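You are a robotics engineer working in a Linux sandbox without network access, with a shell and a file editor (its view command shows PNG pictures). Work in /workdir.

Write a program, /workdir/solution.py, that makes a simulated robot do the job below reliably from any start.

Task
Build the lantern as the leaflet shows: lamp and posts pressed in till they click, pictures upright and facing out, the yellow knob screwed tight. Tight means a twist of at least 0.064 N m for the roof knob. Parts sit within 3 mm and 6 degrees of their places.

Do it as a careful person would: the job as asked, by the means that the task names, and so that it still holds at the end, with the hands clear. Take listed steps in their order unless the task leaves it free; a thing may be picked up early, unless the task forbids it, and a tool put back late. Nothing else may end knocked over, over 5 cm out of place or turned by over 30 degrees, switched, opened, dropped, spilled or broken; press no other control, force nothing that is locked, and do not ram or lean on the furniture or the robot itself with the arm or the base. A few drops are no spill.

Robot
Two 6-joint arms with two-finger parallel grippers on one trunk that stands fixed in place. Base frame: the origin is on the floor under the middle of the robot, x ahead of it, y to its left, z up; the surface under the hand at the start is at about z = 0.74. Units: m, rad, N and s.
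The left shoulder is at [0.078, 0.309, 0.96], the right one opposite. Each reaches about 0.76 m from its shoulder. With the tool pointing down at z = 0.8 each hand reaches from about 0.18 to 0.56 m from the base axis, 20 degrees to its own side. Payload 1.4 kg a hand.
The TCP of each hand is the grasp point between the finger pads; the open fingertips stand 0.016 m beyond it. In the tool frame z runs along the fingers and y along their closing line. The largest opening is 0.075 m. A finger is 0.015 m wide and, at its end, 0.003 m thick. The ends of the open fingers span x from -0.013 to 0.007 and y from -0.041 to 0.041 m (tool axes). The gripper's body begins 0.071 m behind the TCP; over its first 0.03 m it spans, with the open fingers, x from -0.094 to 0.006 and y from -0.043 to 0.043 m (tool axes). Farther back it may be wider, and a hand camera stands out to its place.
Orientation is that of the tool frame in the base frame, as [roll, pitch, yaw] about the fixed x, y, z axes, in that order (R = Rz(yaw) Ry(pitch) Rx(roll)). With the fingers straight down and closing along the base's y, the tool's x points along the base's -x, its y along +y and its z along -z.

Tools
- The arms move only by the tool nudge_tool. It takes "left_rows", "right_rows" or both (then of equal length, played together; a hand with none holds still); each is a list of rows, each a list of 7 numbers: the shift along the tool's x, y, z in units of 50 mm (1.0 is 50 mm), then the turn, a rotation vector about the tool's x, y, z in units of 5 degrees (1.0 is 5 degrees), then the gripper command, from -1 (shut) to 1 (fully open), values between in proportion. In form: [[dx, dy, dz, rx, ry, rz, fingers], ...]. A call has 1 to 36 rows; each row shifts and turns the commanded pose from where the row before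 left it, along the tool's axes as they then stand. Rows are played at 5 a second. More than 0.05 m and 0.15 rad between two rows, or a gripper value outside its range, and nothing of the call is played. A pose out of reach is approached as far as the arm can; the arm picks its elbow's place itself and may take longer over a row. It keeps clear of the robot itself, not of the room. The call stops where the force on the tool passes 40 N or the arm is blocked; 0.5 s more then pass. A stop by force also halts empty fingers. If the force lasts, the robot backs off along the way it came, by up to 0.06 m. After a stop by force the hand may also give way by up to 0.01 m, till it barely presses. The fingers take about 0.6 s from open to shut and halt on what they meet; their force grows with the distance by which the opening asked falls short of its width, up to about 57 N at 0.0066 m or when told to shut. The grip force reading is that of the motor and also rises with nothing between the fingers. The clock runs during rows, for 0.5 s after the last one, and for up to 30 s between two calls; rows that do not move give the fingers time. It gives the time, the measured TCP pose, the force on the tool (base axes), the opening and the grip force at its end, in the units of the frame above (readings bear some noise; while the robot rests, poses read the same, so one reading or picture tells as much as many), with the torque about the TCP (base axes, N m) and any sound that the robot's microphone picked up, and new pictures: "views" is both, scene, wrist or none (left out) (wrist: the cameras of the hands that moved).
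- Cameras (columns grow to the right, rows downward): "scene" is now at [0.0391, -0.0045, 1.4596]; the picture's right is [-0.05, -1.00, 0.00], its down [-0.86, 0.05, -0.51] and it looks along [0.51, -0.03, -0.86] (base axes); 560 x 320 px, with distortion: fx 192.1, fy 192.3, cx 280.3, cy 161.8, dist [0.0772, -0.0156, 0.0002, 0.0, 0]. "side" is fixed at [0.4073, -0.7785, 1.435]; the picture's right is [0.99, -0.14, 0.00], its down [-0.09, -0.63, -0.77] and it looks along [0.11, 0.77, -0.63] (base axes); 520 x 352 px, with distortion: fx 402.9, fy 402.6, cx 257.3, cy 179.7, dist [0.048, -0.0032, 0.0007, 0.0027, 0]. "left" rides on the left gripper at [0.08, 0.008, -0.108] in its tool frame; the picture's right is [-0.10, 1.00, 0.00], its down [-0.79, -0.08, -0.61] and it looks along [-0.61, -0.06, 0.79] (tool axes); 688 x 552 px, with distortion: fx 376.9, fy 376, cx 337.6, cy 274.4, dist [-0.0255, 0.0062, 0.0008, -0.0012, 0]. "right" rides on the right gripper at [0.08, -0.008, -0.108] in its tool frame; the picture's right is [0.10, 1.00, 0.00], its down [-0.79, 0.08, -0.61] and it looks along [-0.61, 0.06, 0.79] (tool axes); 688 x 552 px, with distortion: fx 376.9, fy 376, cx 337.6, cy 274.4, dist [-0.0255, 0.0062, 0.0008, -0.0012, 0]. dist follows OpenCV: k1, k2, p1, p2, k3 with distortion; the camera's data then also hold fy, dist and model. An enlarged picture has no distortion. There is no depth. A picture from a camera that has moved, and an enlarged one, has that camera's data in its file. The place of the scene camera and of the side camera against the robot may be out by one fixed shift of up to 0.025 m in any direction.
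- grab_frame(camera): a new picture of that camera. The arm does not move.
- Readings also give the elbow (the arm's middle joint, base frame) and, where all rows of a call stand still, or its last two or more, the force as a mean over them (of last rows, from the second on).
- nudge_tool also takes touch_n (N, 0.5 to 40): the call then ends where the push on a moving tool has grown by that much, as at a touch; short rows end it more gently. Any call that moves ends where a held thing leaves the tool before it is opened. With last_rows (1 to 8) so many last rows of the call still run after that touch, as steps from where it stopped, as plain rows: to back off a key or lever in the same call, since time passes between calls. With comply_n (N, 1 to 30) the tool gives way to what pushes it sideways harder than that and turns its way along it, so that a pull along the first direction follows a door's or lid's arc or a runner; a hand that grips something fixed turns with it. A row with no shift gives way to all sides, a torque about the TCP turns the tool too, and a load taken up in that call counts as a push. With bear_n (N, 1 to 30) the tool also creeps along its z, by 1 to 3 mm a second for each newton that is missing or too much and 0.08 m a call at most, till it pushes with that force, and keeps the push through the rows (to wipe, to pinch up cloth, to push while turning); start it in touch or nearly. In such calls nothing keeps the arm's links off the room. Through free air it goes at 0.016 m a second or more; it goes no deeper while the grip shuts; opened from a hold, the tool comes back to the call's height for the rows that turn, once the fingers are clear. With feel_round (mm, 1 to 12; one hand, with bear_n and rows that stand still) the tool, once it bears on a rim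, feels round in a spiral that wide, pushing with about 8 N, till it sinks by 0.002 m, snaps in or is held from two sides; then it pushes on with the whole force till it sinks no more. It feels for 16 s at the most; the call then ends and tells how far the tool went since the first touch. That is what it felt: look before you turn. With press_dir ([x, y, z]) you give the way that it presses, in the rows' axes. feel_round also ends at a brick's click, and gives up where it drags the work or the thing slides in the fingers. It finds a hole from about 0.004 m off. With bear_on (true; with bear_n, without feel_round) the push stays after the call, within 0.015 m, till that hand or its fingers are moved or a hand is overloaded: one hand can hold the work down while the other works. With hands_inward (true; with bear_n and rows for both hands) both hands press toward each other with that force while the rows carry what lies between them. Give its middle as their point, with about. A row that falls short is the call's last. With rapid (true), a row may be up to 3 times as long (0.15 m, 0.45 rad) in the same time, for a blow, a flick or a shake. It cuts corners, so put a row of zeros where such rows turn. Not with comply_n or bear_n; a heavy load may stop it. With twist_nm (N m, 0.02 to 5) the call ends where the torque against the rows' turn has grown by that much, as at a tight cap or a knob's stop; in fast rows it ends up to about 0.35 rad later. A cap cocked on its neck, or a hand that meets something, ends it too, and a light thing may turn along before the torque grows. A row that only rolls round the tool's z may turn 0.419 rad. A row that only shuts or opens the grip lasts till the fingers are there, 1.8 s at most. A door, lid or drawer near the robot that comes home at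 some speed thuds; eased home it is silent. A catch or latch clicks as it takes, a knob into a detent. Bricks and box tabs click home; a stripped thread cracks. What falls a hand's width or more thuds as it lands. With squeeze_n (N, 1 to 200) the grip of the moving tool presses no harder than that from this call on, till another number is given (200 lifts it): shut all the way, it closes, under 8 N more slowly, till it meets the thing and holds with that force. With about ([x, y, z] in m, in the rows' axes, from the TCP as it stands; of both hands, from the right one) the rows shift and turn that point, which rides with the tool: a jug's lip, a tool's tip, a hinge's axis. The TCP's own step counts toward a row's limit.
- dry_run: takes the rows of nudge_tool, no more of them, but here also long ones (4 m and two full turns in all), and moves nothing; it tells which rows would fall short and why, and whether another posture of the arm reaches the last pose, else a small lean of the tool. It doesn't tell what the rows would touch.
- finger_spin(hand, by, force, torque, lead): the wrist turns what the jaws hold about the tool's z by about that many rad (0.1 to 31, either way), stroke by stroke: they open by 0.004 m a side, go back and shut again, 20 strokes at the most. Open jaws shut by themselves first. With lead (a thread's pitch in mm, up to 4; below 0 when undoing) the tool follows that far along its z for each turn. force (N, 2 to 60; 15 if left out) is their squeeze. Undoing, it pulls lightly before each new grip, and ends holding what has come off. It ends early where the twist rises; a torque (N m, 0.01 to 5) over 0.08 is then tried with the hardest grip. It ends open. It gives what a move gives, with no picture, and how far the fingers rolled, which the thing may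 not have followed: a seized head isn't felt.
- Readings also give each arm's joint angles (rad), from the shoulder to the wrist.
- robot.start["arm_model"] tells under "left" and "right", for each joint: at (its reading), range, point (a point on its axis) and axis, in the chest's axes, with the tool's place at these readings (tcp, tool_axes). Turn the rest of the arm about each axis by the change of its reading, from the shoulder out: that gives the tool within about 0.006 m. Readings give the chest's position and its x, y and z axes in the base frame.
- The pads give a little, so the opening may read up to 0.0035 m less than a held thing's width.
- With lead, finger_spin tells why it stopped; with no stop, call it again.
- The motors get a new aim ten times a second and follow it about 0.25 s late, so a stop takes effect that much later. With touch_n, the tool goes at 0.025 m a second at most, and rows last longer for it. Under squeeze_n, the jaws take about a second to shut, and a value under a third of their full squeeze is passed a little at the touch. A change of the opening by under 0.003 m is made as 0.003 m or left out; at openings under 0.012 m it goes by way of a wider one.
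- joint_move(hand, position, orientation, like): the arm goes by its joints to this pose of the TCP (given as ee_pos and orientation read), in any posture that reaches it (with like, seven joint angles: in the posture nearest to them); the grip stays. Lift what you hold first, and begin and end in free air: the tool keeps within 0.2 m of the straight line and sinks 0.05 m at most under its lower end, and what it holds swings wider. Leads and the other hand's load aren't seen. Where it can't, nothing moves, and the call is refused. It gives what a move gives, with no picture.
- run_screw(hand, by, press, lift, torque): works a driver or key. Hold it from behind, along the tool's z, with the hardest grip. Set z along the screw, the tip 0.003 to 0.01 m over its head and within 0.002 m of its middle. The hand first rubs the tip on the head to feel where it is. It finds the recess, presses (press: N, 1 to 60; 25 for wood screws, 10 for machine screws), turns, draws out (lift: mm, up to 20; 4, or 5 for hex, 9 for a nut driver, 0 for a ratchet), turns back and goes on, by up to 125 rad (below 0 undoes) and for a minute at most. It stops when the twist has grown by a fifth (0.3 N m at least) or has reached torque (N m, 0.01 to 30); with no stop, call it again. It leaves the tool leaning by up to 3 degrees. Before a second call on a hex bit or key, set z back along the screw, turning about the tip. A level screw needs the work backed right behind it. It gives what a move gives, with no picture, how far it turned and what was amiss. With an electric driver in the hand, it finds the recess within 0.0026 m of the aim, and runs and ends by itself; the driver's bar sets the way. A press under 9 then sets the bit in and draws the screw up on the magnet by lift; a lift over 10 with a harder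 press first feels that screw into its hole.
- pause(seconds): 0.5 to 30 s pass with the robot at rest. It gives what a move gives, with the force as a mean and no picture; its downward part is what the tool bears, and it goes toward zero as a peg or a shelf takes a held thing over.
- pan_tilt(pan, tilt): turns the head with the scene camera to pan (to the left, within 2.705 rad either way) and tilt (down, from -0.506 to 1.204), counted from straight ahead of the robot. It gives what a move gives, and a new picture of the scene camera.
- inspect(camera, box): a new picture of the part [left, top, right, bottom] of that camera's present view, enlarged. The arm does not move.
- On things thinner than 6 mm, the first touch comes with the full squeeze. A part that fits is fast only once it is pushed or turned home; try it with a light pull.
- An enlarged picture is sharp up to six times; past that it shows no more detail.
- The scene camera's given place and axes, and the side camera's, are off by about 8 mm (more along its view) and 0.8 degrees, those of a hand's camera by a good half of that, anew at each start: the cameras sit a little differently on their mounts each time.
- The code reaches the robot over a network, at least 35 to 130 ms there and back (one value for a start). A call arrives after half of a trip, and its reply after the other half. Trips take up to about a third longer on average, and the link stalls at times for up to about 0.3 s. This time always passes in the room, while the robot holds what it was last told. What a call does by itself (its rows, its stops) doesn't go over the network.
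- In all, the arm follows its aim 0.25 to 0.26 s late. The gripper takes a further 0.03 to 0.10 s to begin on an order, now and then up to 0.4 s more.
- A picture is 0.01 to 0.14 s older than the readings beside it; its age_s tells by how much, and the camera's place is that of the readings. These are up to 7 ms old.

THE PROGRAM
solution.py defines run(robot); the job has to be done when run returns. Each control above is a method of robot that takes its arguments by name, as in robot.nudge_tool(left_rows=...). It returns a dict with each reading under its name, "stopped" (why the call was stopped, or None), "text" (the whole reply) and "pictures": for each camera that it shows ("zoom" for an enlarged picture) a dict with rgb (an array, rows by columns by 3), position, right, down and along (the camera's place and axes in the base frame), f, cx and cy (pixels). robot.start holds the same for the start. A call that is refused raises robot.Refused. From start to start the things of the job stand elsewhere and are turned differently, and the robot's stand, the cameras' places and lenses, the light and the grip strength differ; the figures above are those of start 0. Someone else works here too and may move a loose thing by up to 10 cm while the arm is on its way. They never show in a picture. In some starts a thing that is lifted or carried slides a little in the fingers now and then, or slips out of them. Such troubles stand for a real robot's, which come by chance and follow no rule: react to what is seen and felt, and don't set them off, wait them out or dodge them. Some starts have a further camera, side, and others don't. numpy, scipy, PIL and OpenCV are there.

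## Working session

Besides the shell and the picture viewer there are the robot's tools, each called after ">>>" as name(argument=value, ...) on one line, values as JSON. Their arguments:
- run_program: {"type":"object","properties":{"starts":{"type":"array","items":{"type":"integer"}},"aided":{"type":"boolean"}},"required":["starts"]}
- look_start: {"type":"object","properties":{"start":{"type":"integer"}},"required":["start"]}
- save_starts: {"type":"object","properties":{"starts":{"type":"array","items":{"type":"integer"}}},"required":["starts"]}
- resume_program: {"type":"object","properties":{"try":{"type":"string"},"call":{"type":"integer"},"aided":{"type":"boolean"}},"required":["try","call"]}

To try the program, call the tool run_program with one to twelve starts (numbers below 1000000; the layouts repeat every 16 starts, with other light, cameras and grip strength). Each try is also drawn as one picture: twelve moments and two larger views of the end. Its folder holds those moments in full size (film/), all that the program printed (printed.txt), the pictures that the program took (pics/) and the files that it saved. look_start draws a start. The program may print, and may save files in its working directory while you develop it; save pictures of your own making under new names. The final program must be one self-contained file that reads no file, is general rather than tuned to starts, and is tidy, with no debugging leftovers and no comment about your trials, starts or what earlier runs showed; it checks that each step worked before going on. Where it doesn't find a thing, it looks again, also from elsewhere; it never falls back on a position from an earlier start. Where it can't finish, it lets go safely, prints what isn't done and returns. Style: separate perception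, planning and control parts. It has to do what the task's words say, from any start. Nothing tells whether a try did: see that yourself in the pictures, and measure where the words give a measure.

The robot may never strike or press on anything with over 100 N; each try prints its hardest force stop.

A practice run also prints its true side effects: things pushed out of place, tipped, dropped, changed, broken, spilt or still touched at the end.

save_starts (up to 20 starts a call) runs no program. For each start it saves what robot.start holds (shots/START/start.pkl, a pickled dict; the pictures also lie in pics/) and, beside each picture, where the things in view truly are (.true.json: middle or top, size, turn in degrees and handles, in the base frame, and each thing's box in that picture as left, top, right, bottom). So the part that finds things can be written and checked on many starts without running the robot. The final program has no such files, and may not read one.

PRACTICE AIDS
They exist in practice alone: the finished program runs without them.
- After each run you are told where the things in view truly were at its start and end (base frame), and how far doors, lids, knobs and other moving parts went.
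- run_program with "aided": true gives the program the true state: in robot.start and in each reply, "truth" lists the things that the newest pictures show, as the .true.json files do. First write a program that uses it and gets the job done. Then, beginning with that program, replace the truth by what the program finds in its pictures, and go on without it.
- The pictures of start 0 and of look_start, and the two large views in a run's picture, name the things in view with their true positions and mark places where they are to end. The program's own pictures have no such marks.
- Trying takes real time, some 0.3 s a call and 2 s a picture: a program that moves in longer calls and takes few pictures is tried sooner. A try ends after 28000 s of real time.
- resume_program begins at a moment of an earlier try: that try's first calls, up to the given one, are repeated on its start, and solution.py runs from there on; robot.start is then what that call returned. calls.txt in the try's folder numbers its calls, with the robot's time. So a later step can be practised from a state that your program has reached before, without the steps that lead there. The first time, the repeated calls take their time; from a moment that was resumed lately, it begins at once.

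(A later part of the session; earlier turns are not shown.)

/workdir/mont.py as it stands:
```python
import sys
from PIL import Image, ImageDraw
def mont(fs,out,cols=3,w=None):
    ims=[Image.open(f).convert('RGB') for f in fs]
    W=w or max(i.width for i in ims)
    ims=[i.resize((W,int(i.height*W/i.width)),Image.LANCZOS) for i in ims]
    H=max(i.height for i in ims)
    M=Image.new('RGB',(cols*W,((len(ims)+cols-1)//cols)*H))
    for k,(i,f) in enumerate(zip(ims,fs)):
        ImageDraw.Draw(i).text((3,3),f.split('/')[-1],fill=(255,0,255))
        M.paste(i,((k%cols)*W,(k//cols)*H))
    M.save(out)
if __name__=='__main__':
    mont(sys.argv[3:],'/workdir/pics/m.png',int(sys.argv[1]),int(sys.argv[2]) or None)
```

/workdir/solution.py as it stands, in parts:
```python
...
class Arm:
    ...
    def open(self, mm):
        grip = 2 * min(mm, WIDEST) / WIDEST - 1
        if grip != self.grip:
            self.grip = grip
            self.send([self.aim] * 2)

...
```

View /workdir/pics/m.png

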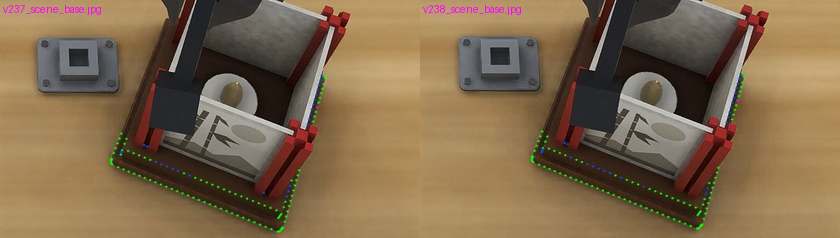

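>>> run_program(starts=[2000,2001,2002,2004,2005,2007,2008,2009,2010,2012,2014,2015])

```text
start 2000: the program ran to its end; ended at 1367 s after 595 calls; force stops 0; side effects: none; picture: runs/063_start2000/film.png
truly, at the start (base frame, m): lantern base middle [0.39, -0.094, 0.753], turned 53.0 degrees; picture panel middle [0.5, -0.28, 0.789], turned -90.0 degrees; picture panel middle [0.56, -0.28, 0.789], turned -90.0 degrees; picture panel middle [0.5, -0.39, 0.789], turned -90.0 degrees; picture panel middle [0.56, -0.39, 0.789], turned -90.0 degrees; lantern roof middle [0.356, -0.31, 0.772], turned -94.0 degrees; corner post middle [0.53, 0.195, 0.798], turned -90.0 degrees; corner post middle [0.53, 0.145, 0.798], turned -90.0 degrees; corner post middle [0.53, 0.095, 0.798], turned -90.0 degrees; corner post middle [0.53, 0.045, 0.798], turned -90.0 degrees; candle lamp middle [0.374, 0.146, 0.758], turned -130.0 degrees; roof knob middle [0.608, 0.269, 0.752], turned 148.0 degrees
truly, at the end (base frame, m): lantern base middle [0.305, -0.094, 0.753], turned -91.0 degrees; picture panel middle [0.262, -0.093, 0.811], turned -91.0 degrees; picture panel middle [0.305, -0.052, 0.811], turned 179.0 degrees; picture panel middle [0.304, -0.136, 0.811], turned -1.0 degrees; picture panel middle [0.347, -0.094, 0.811], turned 89.0 degrees; lantern roof middle [0.305, -0.093, 0.883], turned -91.0 degrees; corner post middle [0.346, -0.136, 0.806], turned 179.0 degrees; corner post middle [0.262, -0.135, 0.806], turned 179.0 degrees; corner post middle [0.347, -0.052, 0.806], turned 179.0 degrees; corner post middle [0.263, -0.051, 0.806], turned 179.0 degrees; candle lamp middle [0.305, -0.094, 0.783], turned -1.0 degrees; roof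 knob middle [0.305, -0.093, 0.921], turned -154.0 degrees
The lantern is built.

start 2001: the program ran to its end; ended at 1555 s after 678 calls; force stops 0; side effects: none; picture: runs/063_start2001/film.png
truly, at the start (base frame, m): lantern base middle [0.391, 0.0, 0.753], turned 72.0 degrees; picture panel middle [0.45, -0.18, 0.789], turned -90.0 degrees; picture panel middle [0.51, -0.18, 0.789], turned -90.0 degrees; picture panel middle [0.45, -0.29, 0.789], turned -90.0 degrees; picture panel middle [0.51, -0.29, 0.789], turned -90.0 degrees; lantern roof middle [0.321, -0.195, 0.772], turned 72.0 degrees; corner post middle [0.48, 0.295, 0.798], turned -90.0 degrees; corner post middle [0.48, 0.245, 0.798], turned -90.0 degrees; corner post middle [0.48, 0.195, 0.798], turned -90.0 degrees; corner post middle [0.48, 0.145, 0.798], turned -90.0 degrees; candle lamp middle [0.417, 0.344, 0.758], turned -90.0 degrees; roof knob middle [0.547, 0.167, 0.752], turned 44.0 degrees; leaflet middle [0.695, -0.129, 0.873], turned -76.0 degrees
truly, at the end (base frame, m): lantern base middle [0.292, -0.066, 0.753], turned -1.0 degrees; picture panel middle [0.293, -0.024, 0.811], turned 179.0 degrees; picture panel middle [0.334, -0.066, 0.811], turned 89.0 degrees; picture panel middle [0.25, -0.066, 0.811], turned -91.0 degrees; picture panel middle [0.291, -0.108, 0.811], turned -1.0 degrees; lantern roof middle [0.292, -0.066, 0.883], turned 89.0 degrees; corner post middle [0.333, -0.109, 0.806], turned 179.0 degrees; corner post middle [0.249, -0.107, 0.806], turned 179.0 degrees; corner post middle [0.334, -0.025, 0.806], turned 179.0 degrees; corner post middle [0.25, -0.023, 0.806], turned 179.0 degrees; candle lamp middle [0.292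, -0.066, 0.783], turned 89.0 degrees; roof knob middle [0.292, -0.066, 0.921], turned 106.0 degrees; cap block middle [0.37, -0.78, 0.755], turned -90.0 degrees
The lantern is built.

start 2002: the program ran to its end; ended at 1498 s after 664 calls; force stops 0; side effects: none; picture: runs/063_start2002/film.png
truly, at the start (base frame, m): lantern base middle [0.345, -0.028, 0.753], turned -36.0 degrees; picture panel middle [0.45, -0.18, 0.789], turned -90.0 degrees; picture panel middle [0.51, -0.18, 0.789], turned -90.0 degrees; picture panel middle [0.45, -0.29, 0.789], turned -90.0 degrees; picture panel middle [0.51, -0.29, 0.789], turned -90.0 degrees; lantern roof middle [0.337, -0.291, 0.772], turned -97.0 degrees; corner post middle [0.48, 0.295, 0.798], turned -90.0 degrees; corner post middle [0.48, 0.245, 0.798], turned -90.0 degrees; corner post middle [0.48, 0.195, 0.798], turned -90.0 degrees; corner post middle [0.48, 0.145, 0.798], turned -90.0 degrees; candle lamp middle [0.487, 0.035, 0.758], turned 89.0 degrees; roof knob middle [0.587, 0.259, 0.752], turned 145.0 degrees; leaflet middle [0.708, -0.124, 0.873], turned -76.0 degrees
truly, at the end (base frame, m): lantern base middle [0.272, -0.07, 0.753], turned -91.0 degrees; picture panel middle [0.273, -0.028, 0.811], turned 179.0 degrees; picture panel middle [0.314, -0.07, 0.811], turned 89.0 degrees; picture panel middle [0.23, -0.07, 0.811], turned -91.0 degrees; picture panel middle [0.272, -0.112, 0.811], turned -1.0 degrees; lantern roof middle [0.273, -0.07, 0.883], turned -91.0 degrees; corner post middle [0.314, -0.112, 0.806], turned 180.0 degrees; corner post middle [0.23, -0.111, 0.806], turned 180.0 degrees; corner post middle [0.315, -0.028, 0.806], turned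 180.0 degrees; corner post middle [0.231, -0.027, 0.806], turned 180.0 degrees; candle lamp middle [0.272, -0.07, 0.783], turned 89.0 degrees; roof knob middle [0.273, -0.07, 0.921], turned -35.0 degrees; cap block middle [0.37, -0.78, 0.755], turned -90.0 degrees
The lantern is built.

start 2004: the program ran to its end; ended at 1477 s after 646 calls; force stops 0; side effects: none; picture: runs/063_start2004/film.png
truly, at the start (base frame, m): lantern base middle [0.463, -0.048, 0.753], turned -108.0 degrees; picture panel middle [0.45, -0.23, 0.789], turned -90.0 degrees; picture panel middle [0.51, -0.23, 0.789], turned -90.0 degrees; picture panel middle [0.45, -0.34, 0.789], turned -90.0 degrees; picture panel middle [0.51, -0.34, 0.789], turned -90.0 degrees; lantern roof middle [0.297, -0.314, 0.772], turned -150.0 degrees; corner post middle [0.48, 0.245, 0.798], turned -90.0 degrees; corner post middle [0.48, 0.195, 0.798], turned -90.0 degrees; corner post middle [0.48, 0.145, 0.798], turned -90.0 degrees; corner post middle [0.48, 0.095, 0.798], turned -90.0 degrees; candle lamp middle [0.374, 0.312, 0.758], turned 142.0 degrees; roof knob middle [0.281, -0.07, 0.752], turned -121.0 degrees; leaflet middle [0.698, 0.043, 0.873], turned -79.0 degrees
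truly, at the end (base frame, m): lantern base middle [0.287, -0.077, 0.753], turned 180.0 degrees; picture panel middle [0.245, -0.077, 0.811], turned -90.0 degrees; picture panel middle [0.287, -0.035, 0.811], turned 180.0 degrees; picture panel middle [0.287, -0.119, 0.811], turned 0.0 degrees; picture panel middle [0.329, -0.077, 0.811], turned 90.0 degrees; lantern roof middle [0.287, -0.076, 0.883], turned 0.0 degrees; corner post middle [0.329, -0.119, 0.806], turned 180.0 degrees; corner post middle [0.245, -0.119, 0.806], turned 180.0 degrees; corner post middle [0.329, -0.035, 0.806], turned 180.0 degrees; corner post middle [0.245, -0.035, 0.806], turned -180.0 degrees; candle lamp middle [0.287, -0.077, 0.783], turned 90.0 degrees; roof knob middle [0.287, -0.076, 0.921], turned -113.0 degrees
The lantern is built.

start 2005: the program ran to its end; ended at 1472 s after 637 calls; force stops 0; side effects: none; picture: runs/063_start2005/film.png
truly, at the start (base frame, m): lantern base middle [0.447, -0.018, 0.753], turned -25.0 degrees; picture panel middle [0.45, -0.18, 0.789], turned -90.0 degrees; picture panel middle [0.51, -0.18, 0.789], turned -90.0 degrees; picture panel middle [0.45, -0.29, 0.789], turned -90.0 degrees; picture panel middle [0.51, -0.29, 0.789], turned -90.0 degrees; lantern roof middle [0.317, -0.261, 0.772], turned 121.0 degrees; corner post middle [0.48, 0.295, 0.798], turned -90.0 degrees; corner post middle [0.48, 0.245, 0.798], turned -90.0 degrees; corner post middle [0.48, 0.195, 0.798], turned -90.0 degrees; corner post middle [0.48, 0.145, 0.798], turned -90.0 degrees; candle lamp middle [0.319, 0.328, 0.758], turned 127.0 degrees; roof knob middle [0.553, 0.22, 0.752], turned 58.0 degrees; leaflet middle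 [0.731, -0.057, 0.873], turned -100.0 degrees
truly, at the end (base frame, m): lantern base middle [0.277, -0.066, 0.753], turned 91.0 degrees; picture panel middle [0.276, -0.024, 0.811], turned -179.0 degrees; picture panel middle [0.319, -0.066, 0.811], turned 91.0 degrees; picture panel middle [0.235, -0.067, 0.811], turned -89.0 degrees; picture panel middle [0.277, -0.109, 0.811], turned 1.0 degrees; lantern roof middle [0.278, -0.066, 0.883], turned -89.0 degrees; corner post middle [0.32, -0.108, 0.806], turned -179.0 degrees; corner post middle [0.236, -0.109, 0.806], turned -179.0 degrees; corner post middle [0.318, -0.024, 0.806], turned -178.0 degrees; corner post middle [0.234, -0.025, 0.806], turned -179.0 degrees; candle lamp middle [0.277, -0.066, 0.783], turned -89.0 degrees; roof knob middle [0.278, -0.066, 0.921], turned -60.0 degrees; cap block middle [0.37, -0.78, 0.755], turned -90.0 degrees
The lantern is built.

start 2007: the program ran to its end; ended at 1490 s after 653 calls; force stops 0; side effects: none; picture: runs/063_start2007/film.png
truly, at the start (base frame, m): lantern base middle [0.422, -0.003, 0.753], turned -107.0 degrees; picture panel middle [0.45, -0.18, 0.789], turned -90.0 degrees; picture panel middle [0.51, -0.18, 0.789], turned -90.0 degrees; picture panel middle [0.45, -0.29, 0.789], turned -90.0 degrees; picture panel middle [0.51, -0.29, 0.789], turned -90.0 degrees; lantern roof middle [0.339, -0.241, 0.772], turned 157.0 degrees; corner post middle [0.48, 0.295, 0.798], turned -90.0 degrees; corner post middle [0.48, 0.245, 0.798], turned -90.0 degrees; corner post middle [0.48, 0.195, 0.798], turned -90.0 degrees; corner post middle [0.48, 0.145, 0.798], turned -90.0 degrees; candle lamp middle [0.489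, 0.383, 0.758], turned -135.0 degrees; roof knob middle [0.536, 0.079, 0.752], turned 80.0 degrees
truly, at the end (base frame, m): lantern base middle [0.288, -0.07, 0.753], turned 180.0 degrees; picture panel middle [0.288, -0.028, 0.811], turned 180.0 degrees; picture panel middle [0.287, -0.112, 0.811], turned 0.0 degrees; picture panel middle [0.246, -0.07, 0.811], turned -90.0 degrees; picture panel middle [0.33, -0.07, 0.811], turned 90.0 degrees; lantern roof middle [0.288, -0.069, 0.883], turned 90.0 degrees; corner post middle [0.33, -0.112, 0.806], turned 179.0 degrees; corner post middle [0.246, -0.111, 0.806], turned 180.0 degrees; corner post middle [0.33, -0.028, 0.806], turned 180.0 degrees; corner post middle [0.246, -0.028, 0.806], turned 179.0 degrees; candle lamp middle [0.288, -0.07, 0.783], turned 89.0 degrees; roof knob middle [0.288, -0.069, 0.921], turned 137.0 degrees; cap block middle [0.37, -0.78, 0.755], turned -90.0 degrees
The lantern is built.

start 2008: the program ran to its end; ended at 1560 s after 700 calls; force stops 0; side effects: none; picture: runs/063_start2008/film.png
truly, at the start (base frame, m): lantern base middle [0.329, -0.02, 0.753], turned 112.0 degrees; picture panel middle [0.45, -0.18, 0.789], turned -90.0 degrees; picture panel middle [0.51, -0.18, 0.789], turned -90.0 degrees; picture panel middle [0.45, -0.29, 0.789], turned -90.0 degrees; picture panel middle [0.51, -0.29, 0.789], turned -90.0 degrees; lantern roof middle [0.3, -0.24, 0.772], turned -48.0 degrees; corner post middle [0.48, 0.295, 0.798], turned -90.0 degrees; corner post middle [0.48, 0.245, 0.798], turned -90.0 degrees; corner post middle [0.48, 0.195, 0.798], turned -90.0 degrees; corner post middle [0.48, 0.145, 0.798], turned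 -90.0 degrees; candle lamp middle [0.48, 0.034, 0.758], turned -94.0 degrees; roof knob middle [0.478, -0.061, 0.752], turned 3.0 degrees; leaflet middle [0.709, 0.004, 0.873], turned -99.0 degrees
truly, at the end (base frame, m): lantern base middle [0.281, -0.064, 0.753], turned -89.0 degrees; picture panel middle [0.239, -0.065, 0.811], turned -90.0 degrees; picture panel middle [0.323, -0.064, 0.811], turned 91.0 degrees; picture panel middle [0.282, -0.106, 0.811], turned 1.0 degrees; picture panel middle [0.28, -0.022, 0.811], turned -179.0 degrees; lantern roof middle [0.281, -0.064, 0.883], turned 1.0 degrees; corner post middle [0.323, -0.106, 0.806], turned -179.0 degrees; corner post middle [0.239, -0.107, 0.806], turned -179.0 degrees; corner post middle [0.322, -0.022, 0.806], turned -179.0 degrees; corner post middle [0.238, -0.023, 0.806], turned -179.0 degrees; candle lamp middle [0.281, -0.064, 0.783], turned 91.0 degrees; roof knob middle [0.281, -0.064, 0.921], turned -38.0 degrees; cap block middle [0.37, -0.78, 0.755], turned -90.0 degrees
Setback: the grip on the roof failed
The lantern is built.

start 2009: the program ran to its end; ended at 1560 s after 687 calls; force stops 0; side effects: none; picture: runs/063_start2009/film.png
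truly, at the start (base frame, m): lantern base middle [0.308, 0.044, 0.753], turned -23.0 degrees; picture panel middle [0.45, -0.18, 0.789], turned -90.0 degrees; picture panel middle [0.51, -0.18, 0.789], turned -90.0 degrees; picture panel middle [0.45, -0.29, 0.789], turned -90.0 degrees; picture panel middle [0.51, -0.29, 0.789], turned -90.0 degrees; lantern roof middle [0.315, -0.209, 0.772], turned -117.0 degrees; corner post middle [0.48, 0.295, 0.798], turned -90.0 degrees; corner post middle [0.48, 0.245, 0.798], turned -90.0 degrees; corner post middle [0.48, 0.195, 0.798], turned -90.0 degrees; corner post middle [0.48, 0.145, 0.798], turned -90.0 degrees; candle lamp middle [0.583, 0.38, 0.758], turned -85.0 degrees; roof knob middle [0.576, 0.308, 0.752], turned -37.0 degrees; leaflet middle [0.671, 0.031, 0.873], turned -84.0 degrees
truly, at the end (base frame, m): lantern base middle [0.278, -0.072, 0.753], turned 90.0 degrees; picture panel middle [0.236, -0.072, 0.811], turned -90.0 degrees; picture panel middle [0.278, -0.03, 0.811], turned 180.0 degrees; picture panel middle [0.278, -0.115, 0.811], turned 0.0 degrees; picture panel middle [0.32, -0.073, 0.811], turned 90.0 degrees; lantern roof middle [0.279, -0.072, 0.883], turned -90.0 degrees; corner post middle [0.32, -0.114, 0.806], turned 179.0 degrees; corner post middle [0.236, -0.114, 0.806], turned 180.0 degrees; corner post middle [0.32, -0.03, 0.806], turned 180.0 degrees; corner post middle [0.236, -0.03, 0.806], turned 180.0 degrees; candle lamp middle [0.278, -0.072, 0.783], turned -180.0 degrees; roof knob middle [0.279, -0.072, 0.921], turned 170.0 degrees; cap block middle [0.37, -0.78, 0.755], turned -90.0 degrees
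The lantern is built.

start 2010: the program ran to its end; ended at 1484 s after 635 calls; force stops 0; side effects: none; picture: runs/063_start2010/film.png
truly, at the start (base frame, m): lantern base middle [0.383, -0.105, 0.753], turned 32.0 degrees; picture panel middle [0.5, -0.23, 0.789], turned -90.0 degrees; picture panel middle [0.56, -0.23, 0.789], turned -90.0 degrees; picture panel middle [0.5, -0.34, 0.789], turned -90.0 degrees; picture panel middle [0.56, -0.34, 0.789], turned -90.0 degrees; lantern roof middle [0.362, -0.361, 0.772], turned 134.0 degrees; corner post middle [0.53, 0.245, 0.798], turned -90.0 degrees; corner post middle [0.53, 0.195, 0.798], turned -90.0 degrees; corner post middle [0.53, 0.145, 0.798], turned -90.0 degrees; corner post middle [0.53, 0.095, 0.798], turned -90.0 degrees; candle lamp middle [0.566, 0.017, 0.758], turned 177.0 degrees; roof knob middle [0.404, 0.228, 0.752], turned 44.0 degrees
truly, at the end (base frame, m): lantern base middle [0.304, -0.078, 0.753], turned -90.0 degrees; picture panel middle [0.262, -0.079, 0.811], turned -90.0 degrees; picture panel middle [0.304, -0.037, 0.811], turned 180.0 degrees; picture panel middle [0.304, -0.121, 0.811], turned 0.0 degrees; picture panel middle [0.345, -0.079, 0.811], turned 90.0 degrees; lantern roof middle [0.304, -0.078, 0.883], turned 90.0 degrees; corner post middle [0.346, -0.12, 0.806], turned -179.0 degrees; corner post middle [0.262, -0.12, 0.806], turned -179.0 degrees; corner post middle [0.346, -0.036, 0.806], turned 180.0 degrees; corner post middle [0.262, -0.036, 0.806], turned -179.0 degrees; candle lamp middle [0.304, -0.078, 0.783], turned 0.0 degrees; roof knob middle [0.304, -0.078, 0.921], turned -162.0 degrees
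The lantern is built.

start 2012: the program ran to its end; ended at 1590 s after 715 calls; force stops 0; side effects: none; picture: runs/063_start2012/film.png
truly, at the start (base frame, m): lantern base middle [0.47, -0.229, 0.753], turned -103.0 degrees; picture panel middle [0.45, -0.38, 0.789], turned -90.0 degrees; picture panel middle [0.51, -0.38, 0.789], turned -90.0 degrees; picture panel middle [0.45, -0.49, 0.789], turned -90.0 degrees; picture panel middle [0.51, -0.49, 0.789], turned -90.0 degrees; lantern roof middle [0.304, -0.249, 0.772], turned 9.0 degrees; corner post middle [0.48, 0.095, 0.798], turned -90.0 degrees; corner post middle [0.48, 0.045, 0.798], turned -90.0 degrees; corner post middle [0.48, -0.005, 0.798], turned -90.0 degrees; corner post middle [0.48, -0.055, 0.798], turned -90.0 degrees; candle lamp middle [0.51, 0.199, 0.758], turned 23.0 degrees; roof knob middle [0.334, 0.065, 0.752], turned -14.0 degrees; leaflet middle [0.706, -0.274, 0.873], turned -81.0 degrees
truly, at the end (base frame, m): lantern base middle [0.328, -0.149, 0.753], turned 65.0 degrees; picture panel middle [0.31, -0.187, 0.811], turned -25.0 degrees; picture panel middle [0.289, -0.132, 0.811], turned -115.0 degrees; picture panel middle [0.366, -0.167, 0.811], turned 65.0 degrees; picture panel middle [0.345, -0.111, 0.811], turned 155.0 degrees; lantern roof middle [0.328, -0.149, 0.883], turned -24.0 degrees; corner post middle [0.384, -0.129, 0.806], turned -115.0 degrees; corner post middle [0.272, -0.17, 0.806], turned 155.0 degrees; corner post middle [0.349, -0.205, 0.806], turned -24.0 degrees; corner post middle [0.307, -0.094, 0.806], turned -24.0 degrees; candle lamp middle [0.328, -0.149, 0.783], turned -25.0 degrees; roof knob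 middle [0.328, -0.149, 0.921], turned 5.0 degrees
The lantern is built.

start 2014: the program ran to its end; ended at 1574 s after 675 calls; force stops 0; side effects: none; picture: runs/063_start2014/film.png
truly, at the start (base frame, m): lantern base middle [0.311, 0.011, 0.753], turned -161.0 degrees; picture panel middle [0.45, -0.13, 0.789], turned -90.0 degrees; picture panel middle [0.51, -0.13, 0.789], turned -90.0 degrees; picture panel middle [0.45, -0.24, 0.789], turned -90.0 degrees; picture panel middle [0.51, -0.24, 0.789], turned -90.0 degrees; lantern roof middle [0.309, -0.231, 0.772], turned -114.0 degrees; corner post middle [0.48, 0.345, 0.798], turned -90.0 degrees; corner post middle [0.48, 0.295, 0.798], turned -90.0 degrees; corner post middle [0.48, 0.245, 0.798], turned -90.0 degrees; corner post middle [0.48, 0.195, 0.798], turned -90.0 degrees; candle lamp middle [0.531, 0.287, 0.758], turned 47.0 degrees; roof knob middle [0.242, 0.135, 0.752], turned -54.0 degrees; cap block middle [0.37, -0.73, 0.755], turned -90.0 degrees
truly, at the end (base frame, m): lantern base middle [0.28, -0.066, 0.753], turned -180.0 degrees; picture panel middle [0.28, -0.024, 0.811], turned -180.0 degrees; picture panel middle [0.322, -0.066, 0.811], turned 90.0 degrees; picture panel middle [0.238, -0.067, 0.811], turned -90.0 degrees; picture panel middle [0.28, -0.108, 0.811], turned 0.0 degrees; lantern roof middle [0.28, -0.066, 0.883], turned -90.0 degrees; corner post middle [0.322, -0.108, 0.806], turned -179.0 degrees; corner post middle [0.238, -0.108, 0.806], turned -180.0 degrees; corner post middle [0.322, -0.024, 0.806], turned -180.0 degrees; corner post middle [0.238, -0.024, 0.806], turned -180.0 degrees; candle lamp middle [0.28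, -0.066, 0.783], turned -89.0 degrees; roof knob middle [0.28, -0.066, 0.921], turned 39.0 degrees; cap block middle [0.37, -0.73, 0.755], turned -90.0 degrees
The lantern is built.

start 2015: the program ran to its end; ended at 1599 s after 702 calls; force stops 0; side effects: none; picture: runs/063_start2015/film.png
truly, at the start (base frame, m): lantern base middle [0.485, -0.007, 0.753], turned 141.0 degrees; picture panel middle [0.45, -0.18, 0.789], turned -90.0 degrees; picture panel middle [0.51, -0.18, 0.789], turned -90.0 degrees; picture panel middle [0.45, -0.29, 0.789], turned -90.0 degrees; picture panel middle [0.51, -0.29, 0.789], turned -90.0 degrees; lantern roof middle [0.298, -0.231, 0.772], turned -79.0 degrees; corner post middle [0.48, 0.295, 0.798], turned -90.0 degrees; corner post middle [0.48, 0.245, 0.798], turned -90.0 degrees; corner post middle [0.48, 0.195, 0.798], turned -90.0 degrees; corner post middle [0.48, 0.145, 0.798], turned -90.0 degrees; candle lamp middle [0.35, 0.339, 0.758], turned -46.0 degrees; roof knob middle [0.576, 0.229, 0.752], turned -52.0 degrees; leaflet middle [0.693, -0.041, 0.873], turned -90.0 degrees
truly, at the end (base frame, m): lantern base middle [0.284, -0.066, 0.753], turned -89.0 degrees; picture panel middle [0.283, -0.024, 0.811], turned -179.0 degrees; picture panel middle [0.326, -0.065, 0.811], turned 92.0 degrees; picture panel middle [0.242, -0.067, 0.811], turned -88.0 degrees; picture panel middle [0.285, -0.108, 0.811], turned 1.0 degrees; lantern roof middle [0.285, -0.066, 0.883], turned -89.0 degrees; corner post middle [0.327, -0.107, 0.806], turned -179.0 degrees; corner post middle [0.243, -0.109, 0.806], turned -178.0 degrees; corner post middle [0.325, -0.023, 0.806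], turned -179.0 degrees; corner post middle [0.241, -0.025, 0.806], turned -179.0 degrees; candle lamp middle [0.284, -0.066, 0.783], turned -89.0 degrees; roof knob middle [0.285, -0.066, 0.921], turned -49.0 degrees; cap block middle [0.37, -0.78, 0.755], turned -90.0 degrees
Setback: the lamp has not clicked
The lantern is built.
```

```bash
cd /workdir && cmp solution.py runs/063_start2000/solution.py && echo same; python - <<'E'
import os,glob
ends=[sorted(glob.glob(d+'/film/*.png'))[-1] for d in sorted(glob.glob('runs/063_start*'))]
d='runs/063_start2008'
calls=[l.split() for l in open(d+'/calls.txt') if l[0].isdigit()]
p=[int(c[0]) for c in calls if c[3]=='pause'][-1]
pic=[c for c in calls if c[3] in('inspect','grab_frame','pan_tilt')]
files=sorted([f for f in os.listdir(d+'/pics') if f.endswith('png')],key=lambda f:int(f.split('_')[0]))[-len(pic):]
k=sum(int(c[0])<p for c in pic)
os.system('python mont.py 5 380 '+' '.join(ends+[d+'/pics/'+f for f in files[k-2:k+1]]))
E
```

```text
same
```

View /workdir/pics/m.png

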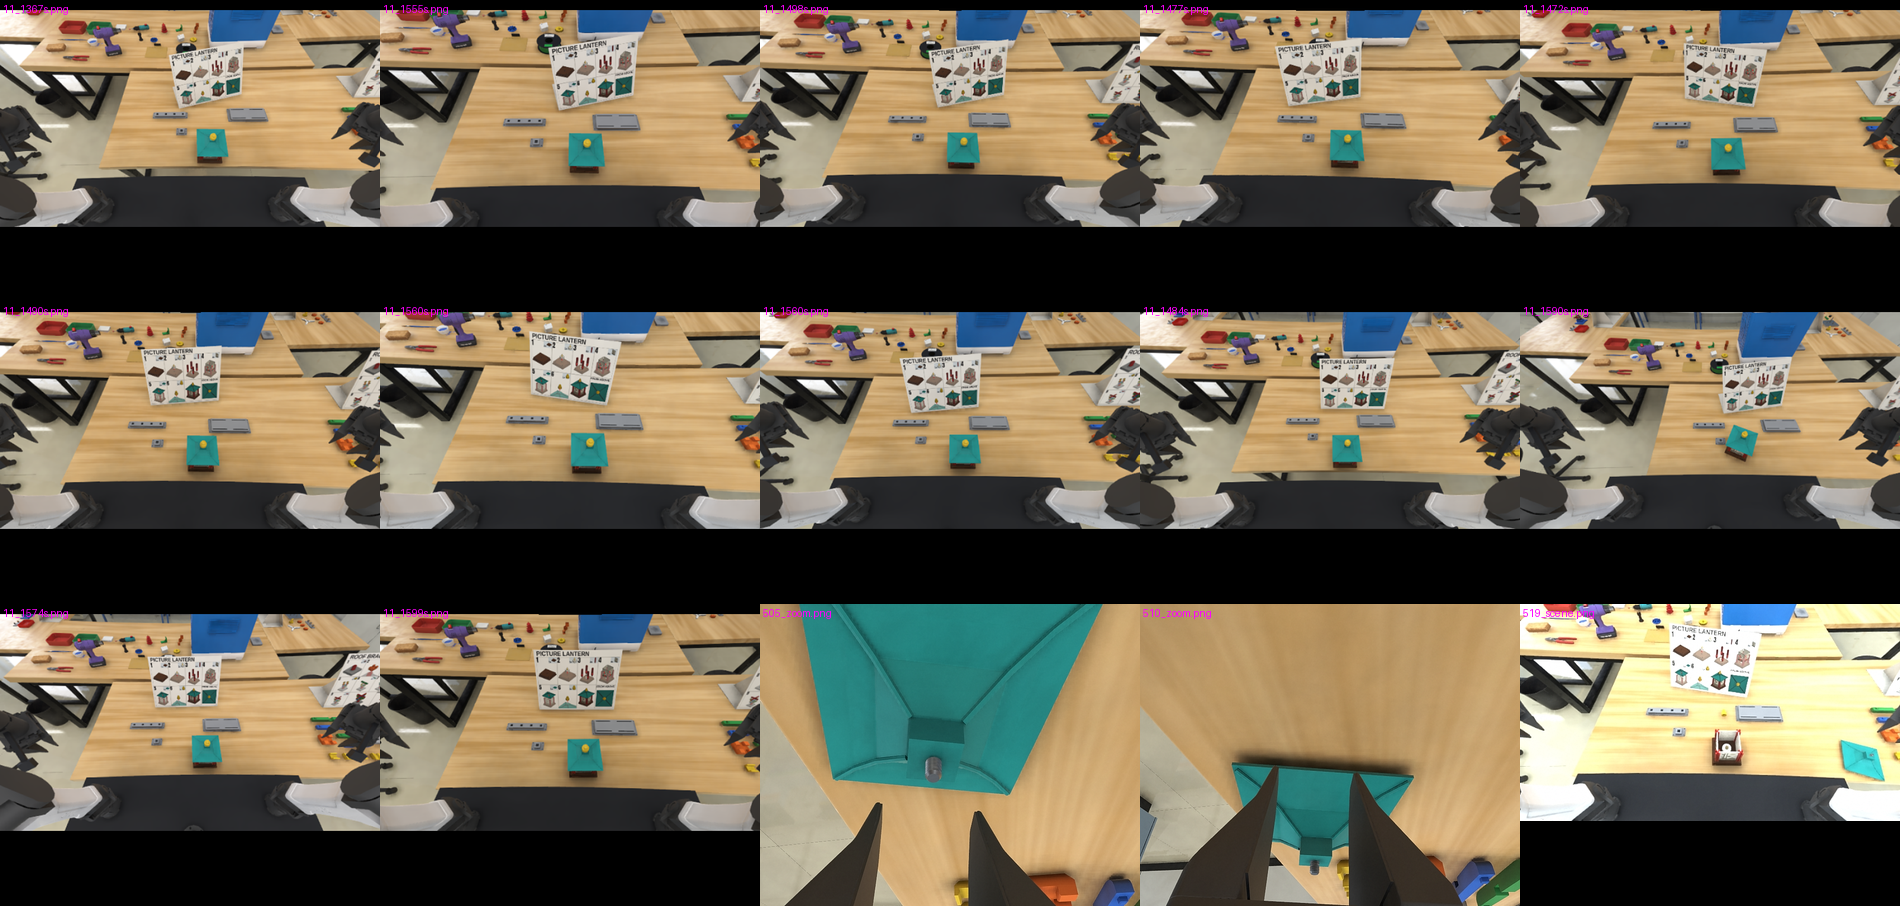

